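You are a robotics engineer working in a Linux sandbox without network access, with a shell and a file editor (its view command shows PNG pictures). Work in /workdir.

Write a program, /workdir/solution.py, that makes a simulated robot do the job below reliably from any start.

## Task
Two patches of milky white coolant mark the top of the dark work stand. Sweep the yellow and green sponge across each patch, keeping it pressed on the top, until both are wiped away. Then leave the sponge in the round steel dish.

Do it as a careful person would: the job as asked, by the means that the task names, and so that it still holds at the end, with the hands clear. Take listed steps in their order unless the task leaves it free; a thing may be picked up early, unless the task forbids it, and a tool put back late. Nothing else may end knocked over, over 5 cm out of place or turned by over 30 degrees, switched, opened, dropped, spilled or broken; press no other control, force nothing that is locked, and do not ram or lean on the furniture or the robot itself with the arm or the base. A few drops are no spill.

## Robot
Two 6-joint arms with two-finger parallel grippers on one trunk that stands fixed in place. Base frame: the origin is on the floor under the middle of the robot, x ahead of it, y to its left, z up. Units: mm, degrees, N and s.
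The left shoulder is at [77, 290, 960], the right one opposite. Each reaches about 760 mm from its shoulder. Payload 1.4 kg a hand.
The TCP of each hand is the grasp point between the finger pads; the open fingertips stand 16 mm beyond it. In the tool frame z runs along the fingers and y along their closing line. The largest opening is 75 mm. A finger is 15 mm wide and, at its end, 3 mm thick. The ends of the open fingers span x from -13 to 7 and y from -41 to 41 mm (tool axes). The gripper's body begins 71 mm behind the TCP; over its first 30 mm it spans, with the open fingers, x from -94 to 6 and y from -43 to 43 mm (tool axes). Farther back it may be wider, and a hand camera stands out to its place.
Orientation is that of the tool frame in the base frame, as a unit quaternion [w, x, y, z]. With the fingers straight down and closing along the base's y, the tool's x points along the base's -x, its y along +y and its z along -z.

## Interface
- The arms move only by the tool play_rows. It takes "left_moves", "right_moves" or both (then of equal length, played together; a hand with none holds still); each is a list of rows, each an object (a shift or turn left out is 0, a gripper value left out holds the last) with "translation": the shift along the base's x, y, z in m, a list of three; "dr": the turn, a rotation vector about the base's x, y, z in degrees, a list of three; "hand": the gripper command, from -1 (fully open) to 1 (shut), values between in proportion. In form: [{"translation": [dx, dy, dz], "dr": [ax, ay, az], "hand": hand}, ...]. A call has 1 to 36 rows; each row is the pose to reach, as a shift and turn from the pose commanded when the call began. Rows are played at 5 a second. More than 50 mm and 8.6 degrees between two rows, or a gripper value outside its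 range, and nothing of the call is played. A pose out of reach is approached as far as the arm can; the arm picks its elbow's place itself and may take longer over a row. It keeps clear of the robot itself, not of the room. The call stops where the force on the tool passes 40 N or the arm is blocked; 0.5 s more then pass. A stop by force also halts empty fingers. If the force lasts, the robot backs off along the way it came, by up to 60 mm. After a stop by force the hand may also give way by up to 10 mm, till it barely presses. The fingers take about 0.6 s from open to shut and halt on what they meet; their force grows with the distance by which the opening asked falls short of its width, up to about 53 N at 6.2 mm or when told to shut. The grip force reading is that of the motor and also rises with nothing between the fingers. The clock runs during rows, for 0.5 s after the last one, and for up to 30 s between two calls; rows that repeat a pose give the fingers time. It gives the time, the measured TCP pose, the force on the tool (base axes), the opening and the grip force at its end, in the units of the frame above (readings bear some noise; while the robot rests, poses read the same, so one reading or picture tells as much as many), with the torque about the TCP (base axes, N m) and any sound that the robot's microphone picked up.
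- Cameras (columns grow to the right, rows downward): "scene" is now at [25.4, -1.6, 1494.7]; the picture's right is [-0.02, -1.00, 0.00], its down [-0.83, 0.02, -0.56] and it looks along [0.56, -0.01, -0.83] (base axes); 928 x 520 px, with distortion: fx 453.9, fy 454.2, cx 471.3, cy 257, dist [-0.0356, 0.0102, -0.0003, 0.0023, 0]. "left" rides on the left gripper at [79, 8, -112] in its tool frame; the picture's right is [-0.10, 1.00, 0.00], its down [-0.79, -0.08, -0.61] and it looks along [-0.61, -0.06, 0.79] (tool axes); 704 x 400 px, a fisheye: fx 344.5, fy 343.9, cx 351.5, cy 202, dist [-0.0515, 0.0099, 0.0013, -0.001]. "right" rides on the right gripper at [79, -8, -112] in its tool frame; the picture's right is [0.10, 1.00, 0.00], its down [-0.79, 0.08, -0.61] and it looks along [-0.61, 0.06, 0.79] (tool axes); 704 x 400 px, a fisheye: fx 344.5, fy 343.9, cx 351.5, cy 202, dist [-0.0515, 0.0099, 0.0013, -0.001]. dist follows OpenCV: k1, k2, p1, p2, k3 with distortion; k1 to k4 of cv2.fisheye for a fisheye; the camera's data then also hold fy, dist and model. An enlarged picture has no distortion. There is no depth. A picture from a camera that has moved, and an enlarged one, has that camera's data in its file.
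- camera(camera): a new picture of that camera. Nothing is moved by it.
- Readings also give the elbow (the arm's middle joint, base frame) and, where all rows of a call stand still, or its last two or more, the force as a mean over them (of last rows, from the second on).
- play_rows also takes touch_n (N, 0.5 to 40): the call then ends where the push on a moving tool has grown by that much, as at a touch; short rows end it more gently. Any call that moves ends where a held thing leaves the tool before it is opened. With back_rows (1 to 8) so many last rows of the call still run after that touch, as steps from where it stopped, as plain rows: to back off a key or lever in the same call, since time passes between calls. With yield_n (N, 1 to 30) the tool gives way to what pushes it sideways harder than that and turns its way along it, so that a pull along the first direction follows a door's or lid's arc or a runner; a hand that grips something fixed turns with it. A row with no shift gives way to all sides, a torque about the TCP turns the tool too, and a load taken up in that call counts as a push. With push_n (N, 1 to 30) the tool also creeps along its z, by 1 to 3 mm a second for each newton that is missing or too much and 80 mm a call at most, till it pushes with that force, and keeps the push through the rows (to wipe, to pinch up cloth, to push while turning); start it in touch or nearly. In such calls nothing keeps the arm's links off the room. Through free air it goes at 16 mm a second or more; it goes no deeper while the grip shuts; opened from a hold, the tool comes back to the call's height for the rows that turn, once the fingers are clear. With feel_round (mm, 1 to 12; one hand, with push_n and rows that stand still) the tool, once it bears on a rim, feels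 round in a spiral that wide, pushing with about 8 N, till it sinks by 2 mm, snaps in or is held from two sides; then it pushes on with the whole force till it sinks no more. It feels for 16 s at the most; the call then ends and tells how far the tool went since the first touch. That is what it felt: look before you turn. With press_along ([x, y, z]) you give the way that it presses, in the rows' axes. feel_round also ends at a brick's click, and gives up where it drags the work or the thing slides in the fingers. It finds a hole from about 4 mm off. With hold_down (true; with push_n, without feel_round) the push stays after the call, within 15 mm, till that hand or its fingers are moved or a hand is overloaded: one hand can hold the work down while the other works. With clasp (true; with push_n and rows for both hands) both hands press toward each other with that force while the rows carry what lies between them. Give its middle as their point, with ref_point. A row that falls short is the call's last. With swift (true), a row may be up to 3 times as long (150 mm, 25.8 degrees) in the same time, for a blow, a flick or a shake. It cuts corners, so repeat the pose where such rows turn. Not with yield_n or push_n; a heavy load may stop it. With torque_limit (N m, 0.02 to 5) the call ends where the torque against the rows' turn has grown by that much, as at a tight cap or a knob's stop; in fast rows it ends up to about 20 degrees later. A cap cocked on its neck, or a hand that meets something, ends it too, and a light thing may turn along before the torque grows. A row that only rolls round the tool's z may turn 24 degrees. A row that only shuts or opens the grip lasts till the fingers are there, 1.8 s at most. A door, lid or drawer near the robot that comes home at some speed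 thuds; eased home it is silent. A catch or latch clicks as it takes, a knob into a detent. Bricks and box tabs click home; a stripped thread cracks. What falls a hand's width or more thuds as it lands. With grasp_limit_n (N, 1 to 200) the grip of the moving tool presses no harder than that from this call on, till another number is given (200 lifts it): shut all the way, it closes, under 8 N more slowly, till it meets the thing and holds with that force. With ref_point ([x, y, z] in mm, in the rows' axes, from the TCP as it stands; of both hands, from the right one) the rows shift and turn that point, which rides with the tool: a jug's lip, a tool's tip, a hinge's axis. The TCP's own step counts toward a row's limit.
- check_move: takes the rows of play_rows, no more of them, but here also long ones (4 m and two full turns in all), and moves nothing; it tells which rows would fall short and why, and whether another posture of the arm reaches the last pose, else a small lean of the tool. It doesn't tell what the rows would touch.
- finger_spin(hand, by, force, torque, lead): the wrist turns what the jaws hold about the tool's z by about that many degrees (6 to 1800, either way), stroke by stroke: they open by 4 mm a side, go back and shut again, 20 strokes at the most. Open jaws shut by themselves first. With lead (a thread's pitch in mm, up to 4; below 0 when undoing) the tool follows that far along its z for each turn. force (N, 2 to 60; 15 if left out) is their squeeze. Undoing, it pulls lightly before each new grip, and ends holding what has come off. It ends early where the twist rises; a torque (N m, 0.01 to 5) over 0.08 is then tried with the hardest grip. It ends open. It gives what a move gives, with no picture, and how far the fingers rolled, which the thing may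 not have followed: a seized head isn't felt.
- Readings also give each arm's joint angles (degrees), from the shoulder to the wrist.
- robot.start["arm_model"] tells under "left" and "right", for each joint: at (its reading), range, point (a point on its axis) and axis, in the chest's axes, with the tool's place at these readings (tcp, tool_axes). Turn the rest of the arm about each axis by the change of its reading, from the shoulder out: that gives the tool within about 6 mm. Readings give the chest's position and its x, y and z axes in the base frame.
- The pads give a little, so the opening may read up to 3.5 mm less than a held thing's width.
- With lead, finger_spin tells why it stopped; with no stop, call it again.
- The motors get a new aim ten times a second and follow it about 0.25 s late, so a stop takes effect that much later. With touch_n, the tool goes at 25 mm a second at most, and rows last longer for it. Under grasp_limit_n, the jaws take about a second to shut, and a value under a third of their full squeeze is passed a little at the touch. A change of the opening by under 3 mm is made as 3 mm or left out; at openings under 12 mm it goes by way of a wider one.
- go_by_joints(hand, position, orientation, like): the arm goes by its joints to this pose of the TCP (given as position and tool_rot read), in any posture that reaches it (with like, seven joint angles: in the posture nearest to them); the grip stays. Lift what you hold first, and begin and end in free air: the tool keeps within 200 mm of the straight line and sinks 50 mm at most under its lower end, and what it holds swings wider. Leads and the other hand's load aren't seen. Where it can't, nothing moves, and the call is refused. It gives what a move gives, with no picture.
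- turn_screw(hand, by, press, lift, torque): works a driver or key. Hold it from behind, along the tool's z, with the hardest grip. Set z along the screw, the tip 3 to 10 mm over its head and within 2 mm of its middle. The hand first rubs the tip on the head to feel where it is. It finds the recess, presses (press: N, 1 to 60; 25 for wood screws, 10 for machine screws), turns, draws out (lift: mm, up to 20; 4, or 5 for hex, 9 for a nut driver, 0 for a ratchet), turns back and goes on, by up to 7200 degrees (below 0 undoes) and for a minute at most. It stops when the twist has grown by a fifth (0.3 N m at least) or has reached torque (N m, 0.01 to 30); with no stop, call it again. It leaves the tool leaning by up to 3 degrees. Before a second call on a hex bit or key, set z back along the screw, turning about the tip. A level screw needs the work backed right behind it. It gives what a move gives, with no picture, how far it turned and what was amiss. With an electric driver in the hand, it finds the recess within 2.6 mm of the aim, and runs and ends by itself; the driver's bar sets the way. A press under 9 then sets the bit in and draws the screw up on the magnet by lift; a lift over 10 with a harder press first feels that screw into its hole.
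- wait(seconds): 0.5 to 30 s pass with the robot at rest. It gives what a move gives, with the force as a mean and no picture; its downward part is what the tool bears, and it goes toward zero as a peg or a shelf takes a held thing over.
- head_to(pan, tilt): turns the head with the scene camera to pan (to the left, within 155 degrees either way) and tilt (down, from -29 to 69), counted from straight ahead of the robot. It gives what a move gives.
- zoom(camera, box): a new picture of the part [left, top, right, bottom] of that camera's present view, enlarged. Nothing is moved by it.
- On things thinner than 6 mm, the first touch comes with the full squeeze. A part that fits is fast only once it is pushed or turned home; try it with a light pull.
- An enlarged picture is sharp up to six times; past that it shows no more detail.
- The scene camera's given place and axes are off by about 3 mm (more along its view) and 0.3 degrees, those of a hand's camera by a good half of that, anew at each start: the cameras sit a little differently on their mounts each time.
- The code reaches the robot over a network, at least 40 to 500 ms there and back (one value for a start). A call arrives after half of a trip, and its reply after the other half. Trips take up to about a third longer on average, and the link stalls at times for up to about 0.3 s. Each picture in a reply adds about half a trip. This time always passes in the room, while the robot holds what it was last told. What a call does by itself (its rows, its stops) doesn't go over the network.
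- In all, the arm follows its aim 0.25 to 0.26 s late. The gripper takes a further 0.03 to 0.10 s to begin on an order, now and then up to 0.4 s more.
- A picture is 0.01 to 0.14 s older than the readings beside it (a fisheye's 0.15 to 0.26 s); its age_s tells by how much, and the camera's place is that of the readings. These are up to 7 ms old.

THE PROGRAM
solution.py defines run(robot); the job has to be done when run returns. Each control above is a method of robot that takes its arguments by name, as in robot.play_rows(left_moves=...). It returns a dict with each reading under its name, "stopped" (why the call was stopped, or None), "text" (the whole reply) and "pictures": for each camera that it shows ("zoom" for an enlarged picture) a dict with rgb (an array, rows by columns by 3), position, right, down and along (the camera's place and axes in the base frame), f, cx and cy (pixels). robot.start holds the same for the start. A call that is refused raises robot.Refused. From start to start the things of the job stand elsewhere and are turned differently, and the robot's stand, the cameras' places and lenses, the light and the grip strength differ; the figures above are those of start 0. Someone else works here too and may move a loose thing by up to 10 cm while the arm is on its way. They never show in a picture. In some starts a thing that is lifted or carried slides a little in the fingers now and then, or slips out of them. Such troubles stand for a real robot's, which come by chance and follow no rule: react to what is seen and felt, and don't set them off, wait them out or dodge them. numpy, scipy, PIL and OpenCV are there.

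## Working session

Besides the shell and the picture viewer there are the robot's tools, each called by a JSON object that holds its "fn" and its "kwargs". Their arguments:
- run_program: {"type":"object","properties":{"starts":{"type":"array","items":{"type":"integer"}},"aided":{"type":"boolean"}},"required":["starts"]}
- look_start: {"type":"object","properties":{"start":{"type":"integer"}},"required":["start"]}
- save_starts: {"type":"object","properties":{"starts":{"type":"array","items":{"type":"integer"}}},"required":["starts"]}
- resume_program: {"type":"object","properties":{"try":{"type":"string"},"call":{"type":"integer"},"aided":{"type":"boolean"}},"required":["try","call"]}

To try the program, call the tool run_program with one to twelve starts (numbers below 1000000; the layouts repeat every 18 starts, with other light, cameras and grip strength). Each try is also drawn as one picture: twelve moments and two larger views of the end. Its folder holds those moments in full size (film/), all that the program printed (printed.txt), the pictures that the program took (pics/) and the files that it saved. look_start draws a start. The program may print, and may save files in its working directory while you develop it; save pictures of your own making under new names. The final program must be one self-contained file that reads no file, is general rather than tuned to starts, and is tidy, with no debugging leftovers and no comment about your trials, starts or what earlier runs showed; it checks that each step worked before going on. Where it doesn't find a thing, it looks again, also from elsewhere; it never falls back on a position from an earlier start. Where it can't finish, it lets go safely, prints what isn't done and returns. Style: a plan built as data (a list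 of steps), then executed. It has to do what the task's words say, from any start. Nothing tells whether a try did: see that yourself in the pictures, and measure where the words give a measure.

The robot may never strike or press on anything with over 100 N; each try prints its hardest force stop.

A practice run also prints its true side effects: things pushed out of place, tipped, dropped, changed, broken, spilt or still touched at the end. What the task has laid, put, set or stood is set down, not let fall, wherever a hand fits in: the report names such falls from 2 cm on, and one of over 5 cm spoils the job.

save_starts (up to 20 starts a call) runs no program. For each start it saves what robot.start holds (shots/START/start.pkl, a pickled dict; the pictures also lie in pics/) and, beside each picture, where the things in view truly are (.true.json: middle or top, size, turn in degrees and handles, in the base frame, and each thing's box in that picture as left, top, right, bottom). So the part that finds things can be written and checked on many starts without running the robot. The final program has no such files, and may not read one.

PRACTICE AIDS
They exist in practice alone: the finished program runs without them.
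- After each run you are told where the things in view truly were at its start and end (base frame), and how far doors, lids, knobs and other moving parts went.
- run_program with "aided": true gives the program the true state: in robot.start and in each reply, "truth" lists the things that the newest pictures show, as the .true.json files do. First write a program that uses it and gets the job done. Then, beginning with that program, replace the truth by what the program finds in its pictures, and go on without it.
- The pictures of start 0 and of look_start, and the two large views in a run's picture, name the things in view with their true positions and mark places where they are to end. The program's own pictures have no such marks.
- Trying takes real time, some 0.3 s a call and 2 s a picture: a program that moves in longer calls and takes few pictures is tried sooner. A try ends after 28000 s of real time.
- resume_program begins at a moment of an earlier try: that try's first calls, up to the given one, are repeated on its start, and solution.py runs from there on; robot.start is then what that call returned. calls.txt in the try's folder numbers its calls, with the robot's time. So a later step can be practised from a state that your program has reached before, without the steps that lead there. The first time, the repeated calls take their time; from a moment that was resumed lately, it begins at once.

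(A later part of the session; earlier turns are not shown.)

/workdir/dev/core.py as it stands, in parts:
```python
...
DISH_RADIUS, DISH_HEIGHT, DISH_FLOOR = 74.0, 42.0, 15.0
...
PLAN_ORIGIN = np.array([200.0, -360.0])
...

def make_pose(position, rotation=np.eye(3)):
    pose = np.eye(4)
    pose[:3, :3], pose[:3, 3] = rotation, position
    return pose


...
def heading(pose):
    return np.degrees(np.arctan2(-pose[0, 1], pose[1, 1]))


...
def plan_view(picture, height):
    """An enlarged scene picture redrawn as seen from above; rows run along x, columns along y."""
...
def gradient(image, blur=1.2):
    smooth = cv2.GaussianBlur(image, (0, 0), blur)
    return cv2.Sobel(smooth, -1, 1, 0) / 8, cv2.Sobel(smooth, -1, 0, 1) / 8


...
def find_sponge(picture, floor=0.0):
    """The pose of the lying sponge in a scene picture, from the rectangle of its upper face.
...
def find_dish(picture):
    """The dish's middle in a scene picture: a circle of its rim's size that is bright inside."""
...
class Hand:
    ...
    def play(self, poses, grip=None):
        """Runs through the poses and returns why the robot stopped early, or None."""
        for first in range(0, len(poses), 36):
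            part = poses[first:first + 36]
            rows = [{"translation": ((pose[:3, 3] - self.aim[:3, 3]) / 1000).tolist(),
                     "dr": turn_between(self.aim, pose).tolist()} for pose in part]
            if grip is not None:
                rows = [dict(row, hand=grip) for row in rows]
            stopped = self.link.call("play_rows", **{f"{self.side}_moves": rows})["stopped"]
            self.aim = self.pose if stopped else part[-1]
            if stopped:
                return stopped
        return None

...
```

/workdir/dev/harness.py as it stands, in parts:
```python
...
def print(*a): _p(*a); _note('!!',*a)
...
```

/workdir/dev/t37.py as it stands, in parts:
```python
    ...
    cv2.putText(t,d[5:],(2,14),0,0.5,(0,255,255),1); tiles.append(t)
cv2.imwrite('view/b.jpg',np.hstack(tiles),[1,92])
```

View /workdir/runs/030_start83/film.png

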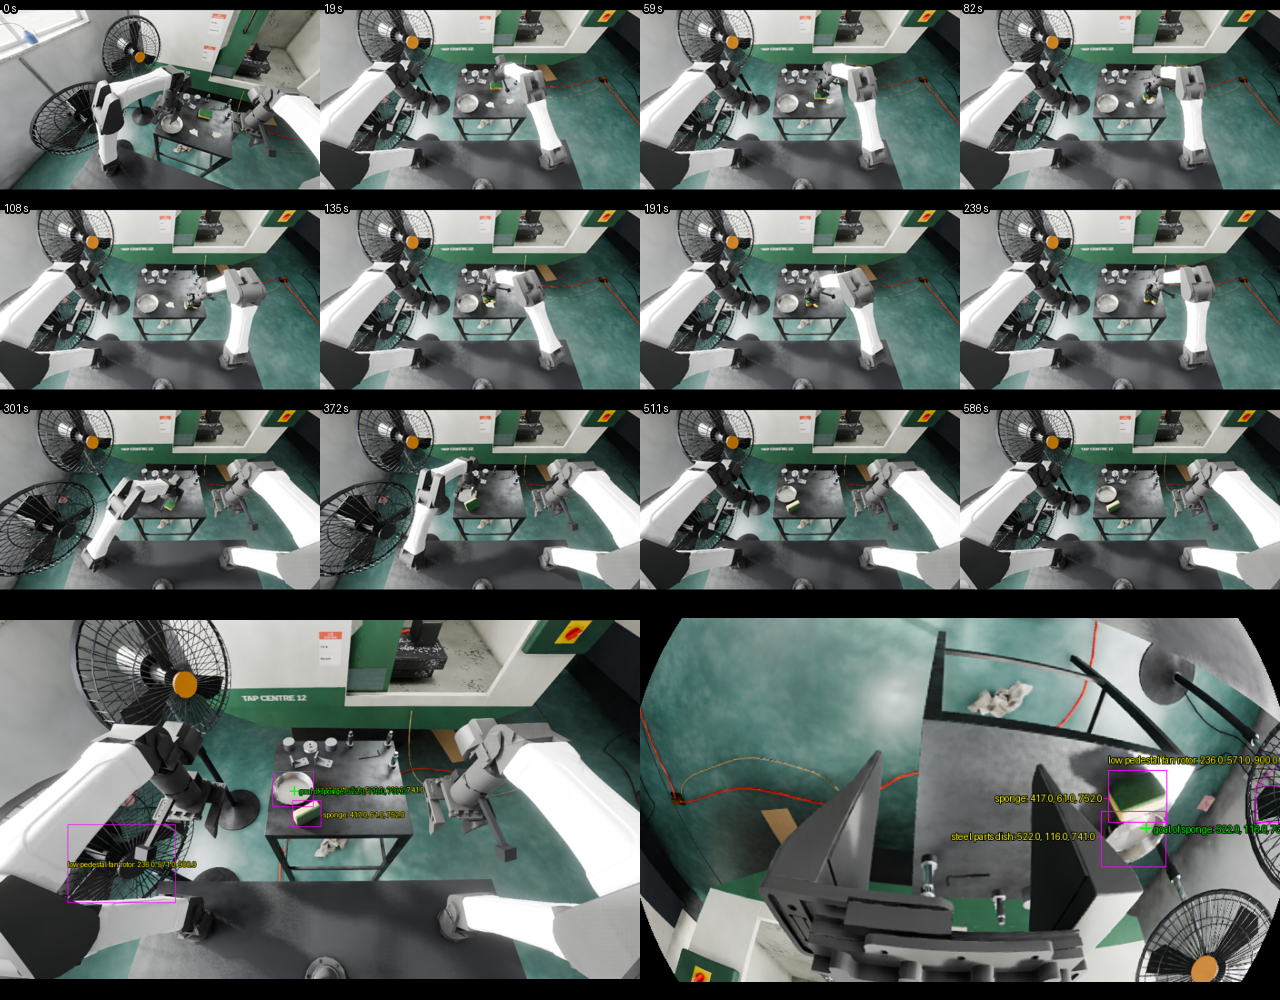

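```bash
cd /workdir && python3 - <<'EOF'
import cv2,json,numpy as np,sys
sys.path.insert(0,'dev')
from core import *
def load(f):
    j=json.load(open(f[:-4]+'.json')); p={k:(np.array(v) if isinstance(v,list) else v) for k,v in j.items()}
    p['rgb']=cv2.imread(f)[...,::-1]; return p
d='runs/030_start83/pics/'
t=[]
for n in ['245_zoom','280_left','283_left','286_zoom','298_left','317_zoom','336_zoom','341_left','479_zoom']:
    im=cv2.imread(d+n+'.png'); im=cv2.resize(im,(528,300)); cv2.putText(im,n,(4,16),0,0.6,(0,255,255),2); t.append(im)
    p=load(d+n+'.png')
    if 'zoom' in n:
        s=find_sponge(p); print(n,find_dish(p),None if s is None else (s[:3,3].round(),heading(s)))
    else: print(n,p['position'])
cv2.imwrite('view/b.jpg',np.vstack([np.hstack(t[i:i+3]) for i in (0,3,6)]),[1,90])
EOF
cut -c1-200 runs/030_start83/calls.txt | sed -n 250,298p | sed 's/play_rows/p/' | tr '\n' ';'
```

```text
245_zoom [442. 105.] (array([457., -60., 736.]), np.float64(-29.357755661010746))
280_left [351.3 -10.2 847.4]
283_left [335.7 161.7 888.3]
286_zoom None None
298_left [342.2 157.9 818.5]
317_zoom [523. 118.] (array([434.,  67., 736.]), np.float64(-59.03623962402344))
336_zoom [522. 118.] (array([411.,  55., 736.]), np.float64(-59.03623962402344))
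341_left [342.2 184.1 874.1]
479_zoom [522. 118.] (array([411.,  55., 736.]), np.float64(-58.89118957519532))
250 332.4 s zoom;251 333.7 s p;252 335.1 s p;253 336.3 s p;254 337.6 s p;255 338.8 s p;256 340.0 s p;257 341.2 s p;258 342.4 s p;259 343.6 s p;260 345.8 s p;261 345.9 s camera;262 347.0 s p;263 348.0 s p;264 349.0 s p;265 350.0 s p;266 351.0 s p;267 352.1 s p;268 353.1 s p;269 354.1 s p;270 355.1 s p;271 356.1 s p;272 357.1 s p;273 358.1 s p;274 359.3 s p;275 361.1 s p;276 363.1 s p;277 364.1 s p;278 366.8 s p;279 366.9 s zoom;280 367.3 s zoom;281 367.7 s zoom;282 370.3 s p;283 371.8 s p;284 373.8 s p;285 375.2 s p;286 376.0 s p;287 376.8 s p;288 377.8 s p;289 378.6 s p;290 379.6 s p;291 380.4 s p;292 381.6 s p;293 383.5 s p;294 385.5 s p;295 386.3 s p;296 388.9 s p;297 389.0 s zoom;298 389.4 s zoom;
```

View /workdir/view/b.jpg

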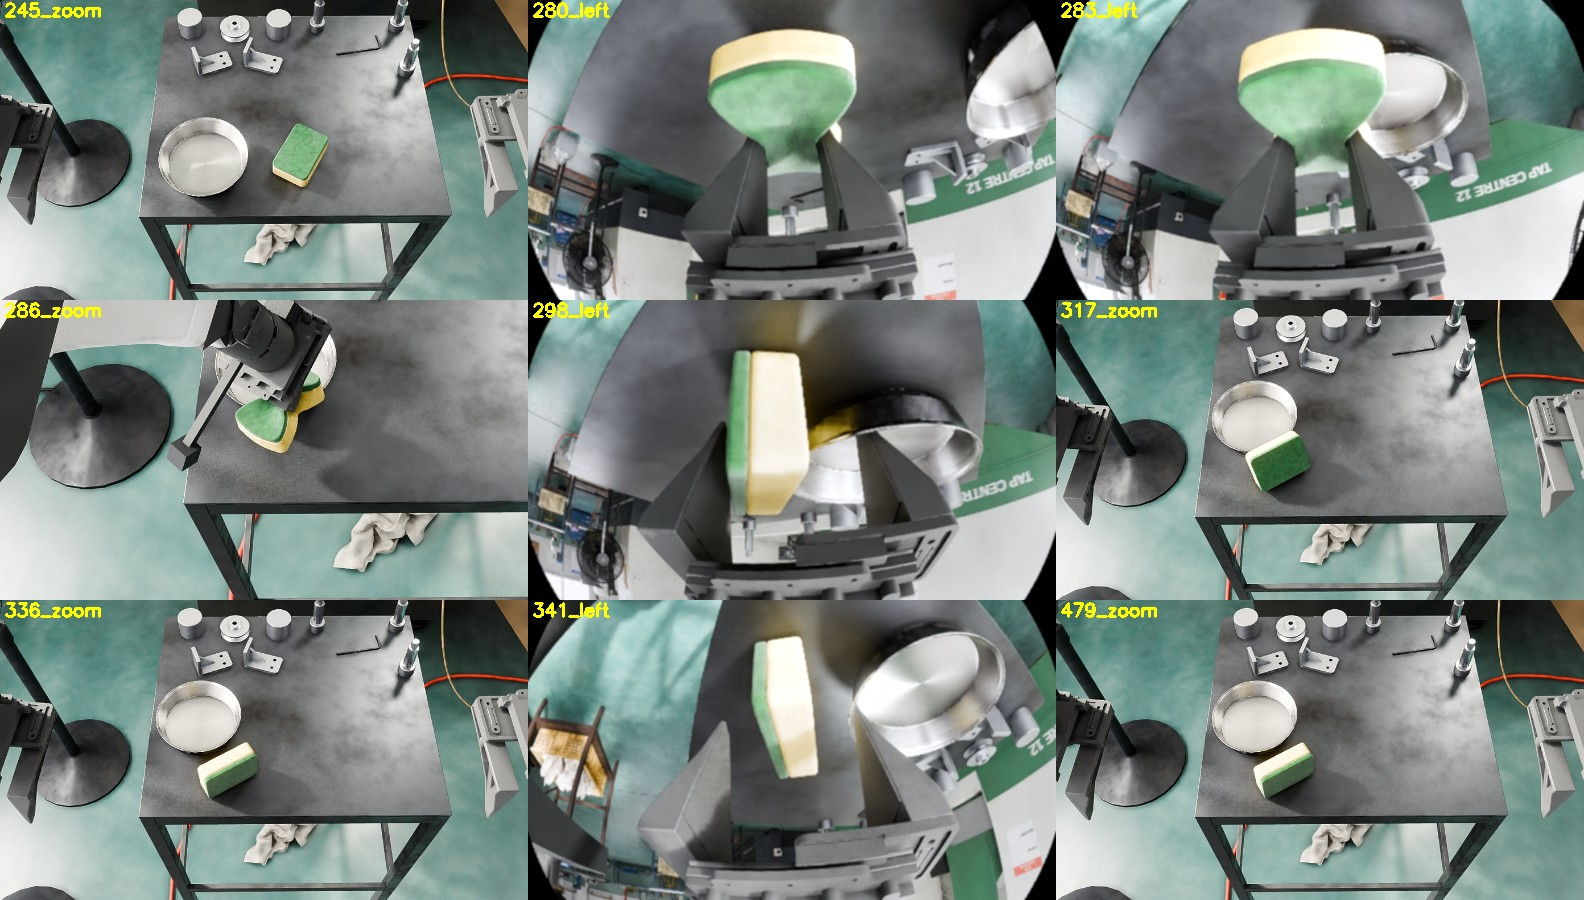

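```bash
cd /workdir && cat > dev/t38.py <<'EOF'
import sys,glob,json; sys.path.insert(0,'dev')
from core import *
from multiprocessing import Pool
def load(f):
    j=json.load(open(f[:-4]+'.json')); p={k:(np.array(v) if isinstance(v,list) else v) for k,v in j.items()}
    p['rgb']=cv2.imread(f)[...,::-1]; return p
def rim_map(picture):
    grey = plan_view(picture, DISH_HEIGHT).mean(2)
    gx, gy = gradient(grey)
    strength = gx ** 2 + gy ** 2 + 6 ** 2
    y, x = np.mgrid[-80:81, -80:81]
    radius = np.hypot(x, y) + 1e-6
    ring = np.exp(-0.5 * ((radius - DISH_RADIUS) / 1.5) ** 2)
    ring /= ring.sum() * radius ** 2
    rim = (cv2.filter2D((gx ** 2 - gy ** 2) / strength, -1, ring * (x ** 2 - y ** 2))
           + cv2.filter2D(2 * gx * gy / strength, -1, ring * 2 * x * y))
    return rim, cv2.blur(grey, (101, 101)) / np.median(grey)
def one(d):
    cv2.setNumThreads(1)
    z=sorted(glob.glob(d+'/pics/*_zoom.png')); out=d[5:]
    for f in z:
        p=load(f)
        if p['f']>1700: continue
        rim,br=rim_map(p); raw=np.unravel_index(rim.argmax(),rim.shape); r=rim.copy(); r[br<0.9]=0; b=np.unravel_index(r.argmax(),r.shape)
        if p['f']<950: 
            last=PLAN_ORIGIN+b; continue
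        tag='' if np.linalg.norm(PLAN_ORIGIN+b-last)<6 else str((PLAN_ORIGIN+b-last).astype(int).tolist())
        out+=f" | {f[-12:-9]} {r[b]:.2f}{tag}" + (f" raw{rim[raw]:.2f}{(PLAN_ORIGIN+raw-last).astype(int).tolist()} br{br[raw]:.2f}" if raw!=b else '')
    return out
if __name__=='__main__':
    ds=sorted(sum([glob.glob('runs/'+a) for a in sys.argv[1:]],[]))
    with Pool(4) as pool:
        for o in pool.imap(one,ds): print(o,flush=True)
EOF
python3 dev/t38.py '024_*' '025_*' '026_*' '027_*' '028_*' '029_*' '030_*'
```

```text
024_start45 | 082 0.76 | 102 0.77 | 121 0.76 | 136 0.77 | 229 0.50
024_start46 | 073 0.69 | 088 0.69 | 107 0.69 | 125 0.69 | 222 0.53
024_start47 | 069 0.65 | 083 0.65 | 101 0.64 | 117 0.64 | 251 0.22[-1, -7] raw0.42[-1, -2] br0.88 | 258 0.40
024_start48 | 074 0.62 | 096 0.62 | 116 0.62 | 136 0.61 | 229 0.65[-9, -93] | 235 0.26[-253, -408] raw0.39[-12, -91] br0.86
024_start49 | 069 0.69 | 088 0.68 | 108 0.69 | 124 0.67 | 217 0.47
024_start50 | 064 0.72 | 082 0.72 | 103 0.72 | 118 0.68 | 213 0.42
024_start51 | 044 0.63 | 059 0.64 | 078 0.63 | 094 0.63 | 116 0.64 | 131 0.62 | 227 0.20[215, 91] raw0.47[-2, 0] br0.87
024_start52 | 039 0.73 | 060 0.72 | 078 0.73 | 093 0.72 | 119 0.23[172, -56] raw0.48[1, -1] br0.64
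024_start53 | 058 0.62 | 075 0.63 | 103 0.63 | 116 0.63 | 145 0.21[142, -57] raw0.42[0, -2] br0.73
024_start54 | 069 0.67 | 087 0.67 | 105 0.68 | 121 0.66 | 215 0.44
024_start55 | 044 0.69 | 061 0.70 | 085 0.69 | 103 0.53 | 196 0.44
024_start56 | 049 0.60 | 065 0.60 | 086 0.61 | 101 0.61 | 195 0.43
025_start47 | 072 0.65 | 089 0.66 | 106 0.66 | 120 0.64 | 213 0.16[173, 155] raw0.48[-1, -2] br0.88
025_start57 | 070 0.69 | 085 0.70 | 103 0.70 | 119 0.68 | 212 0.52
025_start58 | 066 0.67 | 085 0.67 | 106 0.67 | 123 0.67 | 145 0.67 | 162 0.67 | 255 0.46
025_start59 | 043 0.63 | 062 0.60 | 082 0.59 | 098 0.60 | 124 0.20[150, -28] raw0.45[0, -1] br0.71
025_start60 | 070 0.67 | 086 0.67 | 104 0.67 | 118 0.67 | 210 0.43
025_start61 | 071 0.59 | 089 0.60 | 107 0.59 | 125 0.59 | 220 0.46
025_start62 | 070 0.61 | 086 0.60 | 105 0.61 | 122 0.60 | 220 0.47
025_start63 | 070 0.76 | 086 0.75 | 104 0.76 | 117 0.76 | 211 0.49
025_start64 | 070 0.64 | 087 0.64 | 105 0.64 | 125 0.64 | 230 0.49
025_start65 | 070 0.73 | 085 0.74 | 103 0.74 | 122 0.73 | 220 0.39 raw0.47[-1, -1] br0.90
025_start66 | 071 0.54 | 090 0.54 | 110 0.53 | 130 0.54 | 224 0.40
025_start67 | 049 0.74 | 068 0.74 | 093 0.73 | 107 0.73 | 203 0.46
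026_start68 | 051 0.65 | 067 0.64 | 086 0.65 | 102 0.64 | 201 0.57[11, -79] | 208 0.39[11, -80]
026_start69 | 045 0.62 | 064 0.62 | 084 0.62 | 101 0.61 | 194 0.47 raw0.47[-2, 1] br0.90
026_start70 | 045 0.68 | 061 0.69 | 081 0.69 | 097 0.68 | 188 0.41
026_start71 | 042 0.67 | 057 0.68 | 078 0.68 | 091 0.68 | 119 0.23[148, -55] raw0.45[-1, 0] br0.70
026_start72 | 071 0.64 | 087 0.65 | 104 0.64 | 121 0.62[55, 35] | 137 0.61[55, 35] | 233 0.44
026_start73 | 067 0.65 | 085 0.65 | 105 0.66 | 120 0.52 | 220 0.45
026_start74 | 043 0.69 | 058 0.68 | 079 0.68 | 095 0.68 | 190 0.43
026_start75 | 072 0.70 | 089 0.70 | 110 0.70 | 127 0.70 | 232 0.44
026_start76 | 069 0.64 | 089 0.63 | 109 0.63 | 126 0.64 | 147 0.63 | 163 0.61 | 253 0.43
026_start77 | 045 0.70 | 061 0.70 | 079 0.70 | 096 0.70 | 123 0.22[119, -31] raw0.34[0, -3] br0.77
026_start78 | 071 0.70 | 087 0.70 | 105 0.69 | 119 0.68 | 211 0.46
026_start79 | 073 0.65 | 092 0.65 | 110 0.65 | 127 0.64 | 222 0.48
027_start104729 | 042 0.65 | 058 0.65 | 078 0.66 | 093 0.65 | 118 0.21[145, -51] raw0.47[0, -1] br0.71
027_start250007 | 040 0.69 | 054 0.70 | 072 0.70 | 086 0.70 | 113 0.20[155, -29] raw0.46[0, -1] br0.77
027_start377771 | 044 0.69 | 060 0.68 | 079 0.68 | 093 0.68 | 119 0.21[143, -47] raw0.49[0, -1] br0.77
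027_start512346 | 069 0.68 | 088 0.68 | 109 0.68 | 128 0.68 | 225 0.41
027_start731113 | 075 0.67 | 095 0.66 | 115 0.66 | 135 0.66 | 231 0.47
027_start80 | 076 0.64 | 093 0.63 | 110 0.63 | 129 0.63 | 226 0.48
027_start81 | 068 0.62 | 084 0.62 | 102 0.63 | 117 0.62 | 220 0.42
027_start82 | 067 0.68 | 080 0.66 | 099 0.67 | 115 0.67 | 141 0.68 | 156 0.67 | 176 0.67 | 192 0.67 | 298 0.67 | 313 0.67 | 333 0.67 | 347 0.67 | 367 0.67 | 381 0.66 | 458 0.67 | 473 0.67 | 562 0.51
027_start83 | 076 0.72 | 090 0.74 | 114 0.73 | 200 0.73 | 216 0.72 | 314 0.16[172, 161] raw0.52[0, -1] br0.87
027_start84 | 072 0.60 | 089 0.60 | 109 0.60 | 126 0.60 | 226 0.37
027_start85 | 069 0.69 | 088 0.68 | 108 0.69 | 123 0.67 | 221 0.42
027_start999331 | 069 0.63 | 086 0.63 | 104 0.63 | 120 0.62 | 216 0.48
028_start82 | 067 0.66 | 083 0.68 | 101 0.67 | 117 0.67 | 210 0.51
029_start104729 | 045 0.65 | 062 0.67 | 082 0.65 | 100 0.66 | 122 0.65 | 139 0.64 | 159 0.65 | 172 0.66 | 198 0.21[146, -46] raw0.48[0, -2] br0.70
029_start81 | 077 0.61 | 094 0.62 | 111 0.62 | 127 0.62 | 150 0.62 | 166 0.62 | 186 0.62 | 201 0.61 | 292 0.44
029_start82 | 070 0.68 | 088 0.68 | 110 0.68 | 127 0.68 | 148 0.68 | 164 0.68 | 184 0.68 | 199 0.68 | 293 0.53
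030_start104729 | 044 0.65 | 061 0.66 | 083 0.66 | 100 0.65 | 121 0.65 | 134 0.64 | 154 0.66 | 168 0.66 | 194 0.21[144, -46] raw0.47[0, -1] br0.68
030_start81 | 087 0.62 | 103 0.62 | 120 0.62 | 135 0.62 | 158 0.61 | 173 0.62 | 193 0.61 | 210 0.62 | 303 0.44
030_start82 | 067 0.66 | 080 0.67 | 099 0.67 | 116 0.67 | 146 0.68 | 163 0.67 | 183 0.67 | 201 0.67 | 299 0.50
030_start83 | 071 0.72 | 089 0.73 | 109 0.73 | 125 0.72 | 145 0.72 | 158 0.72 | 176 0.72 | 189 0.73 | 286 0.16[173, 159] raw0.32[-14, 190] br0.44
```

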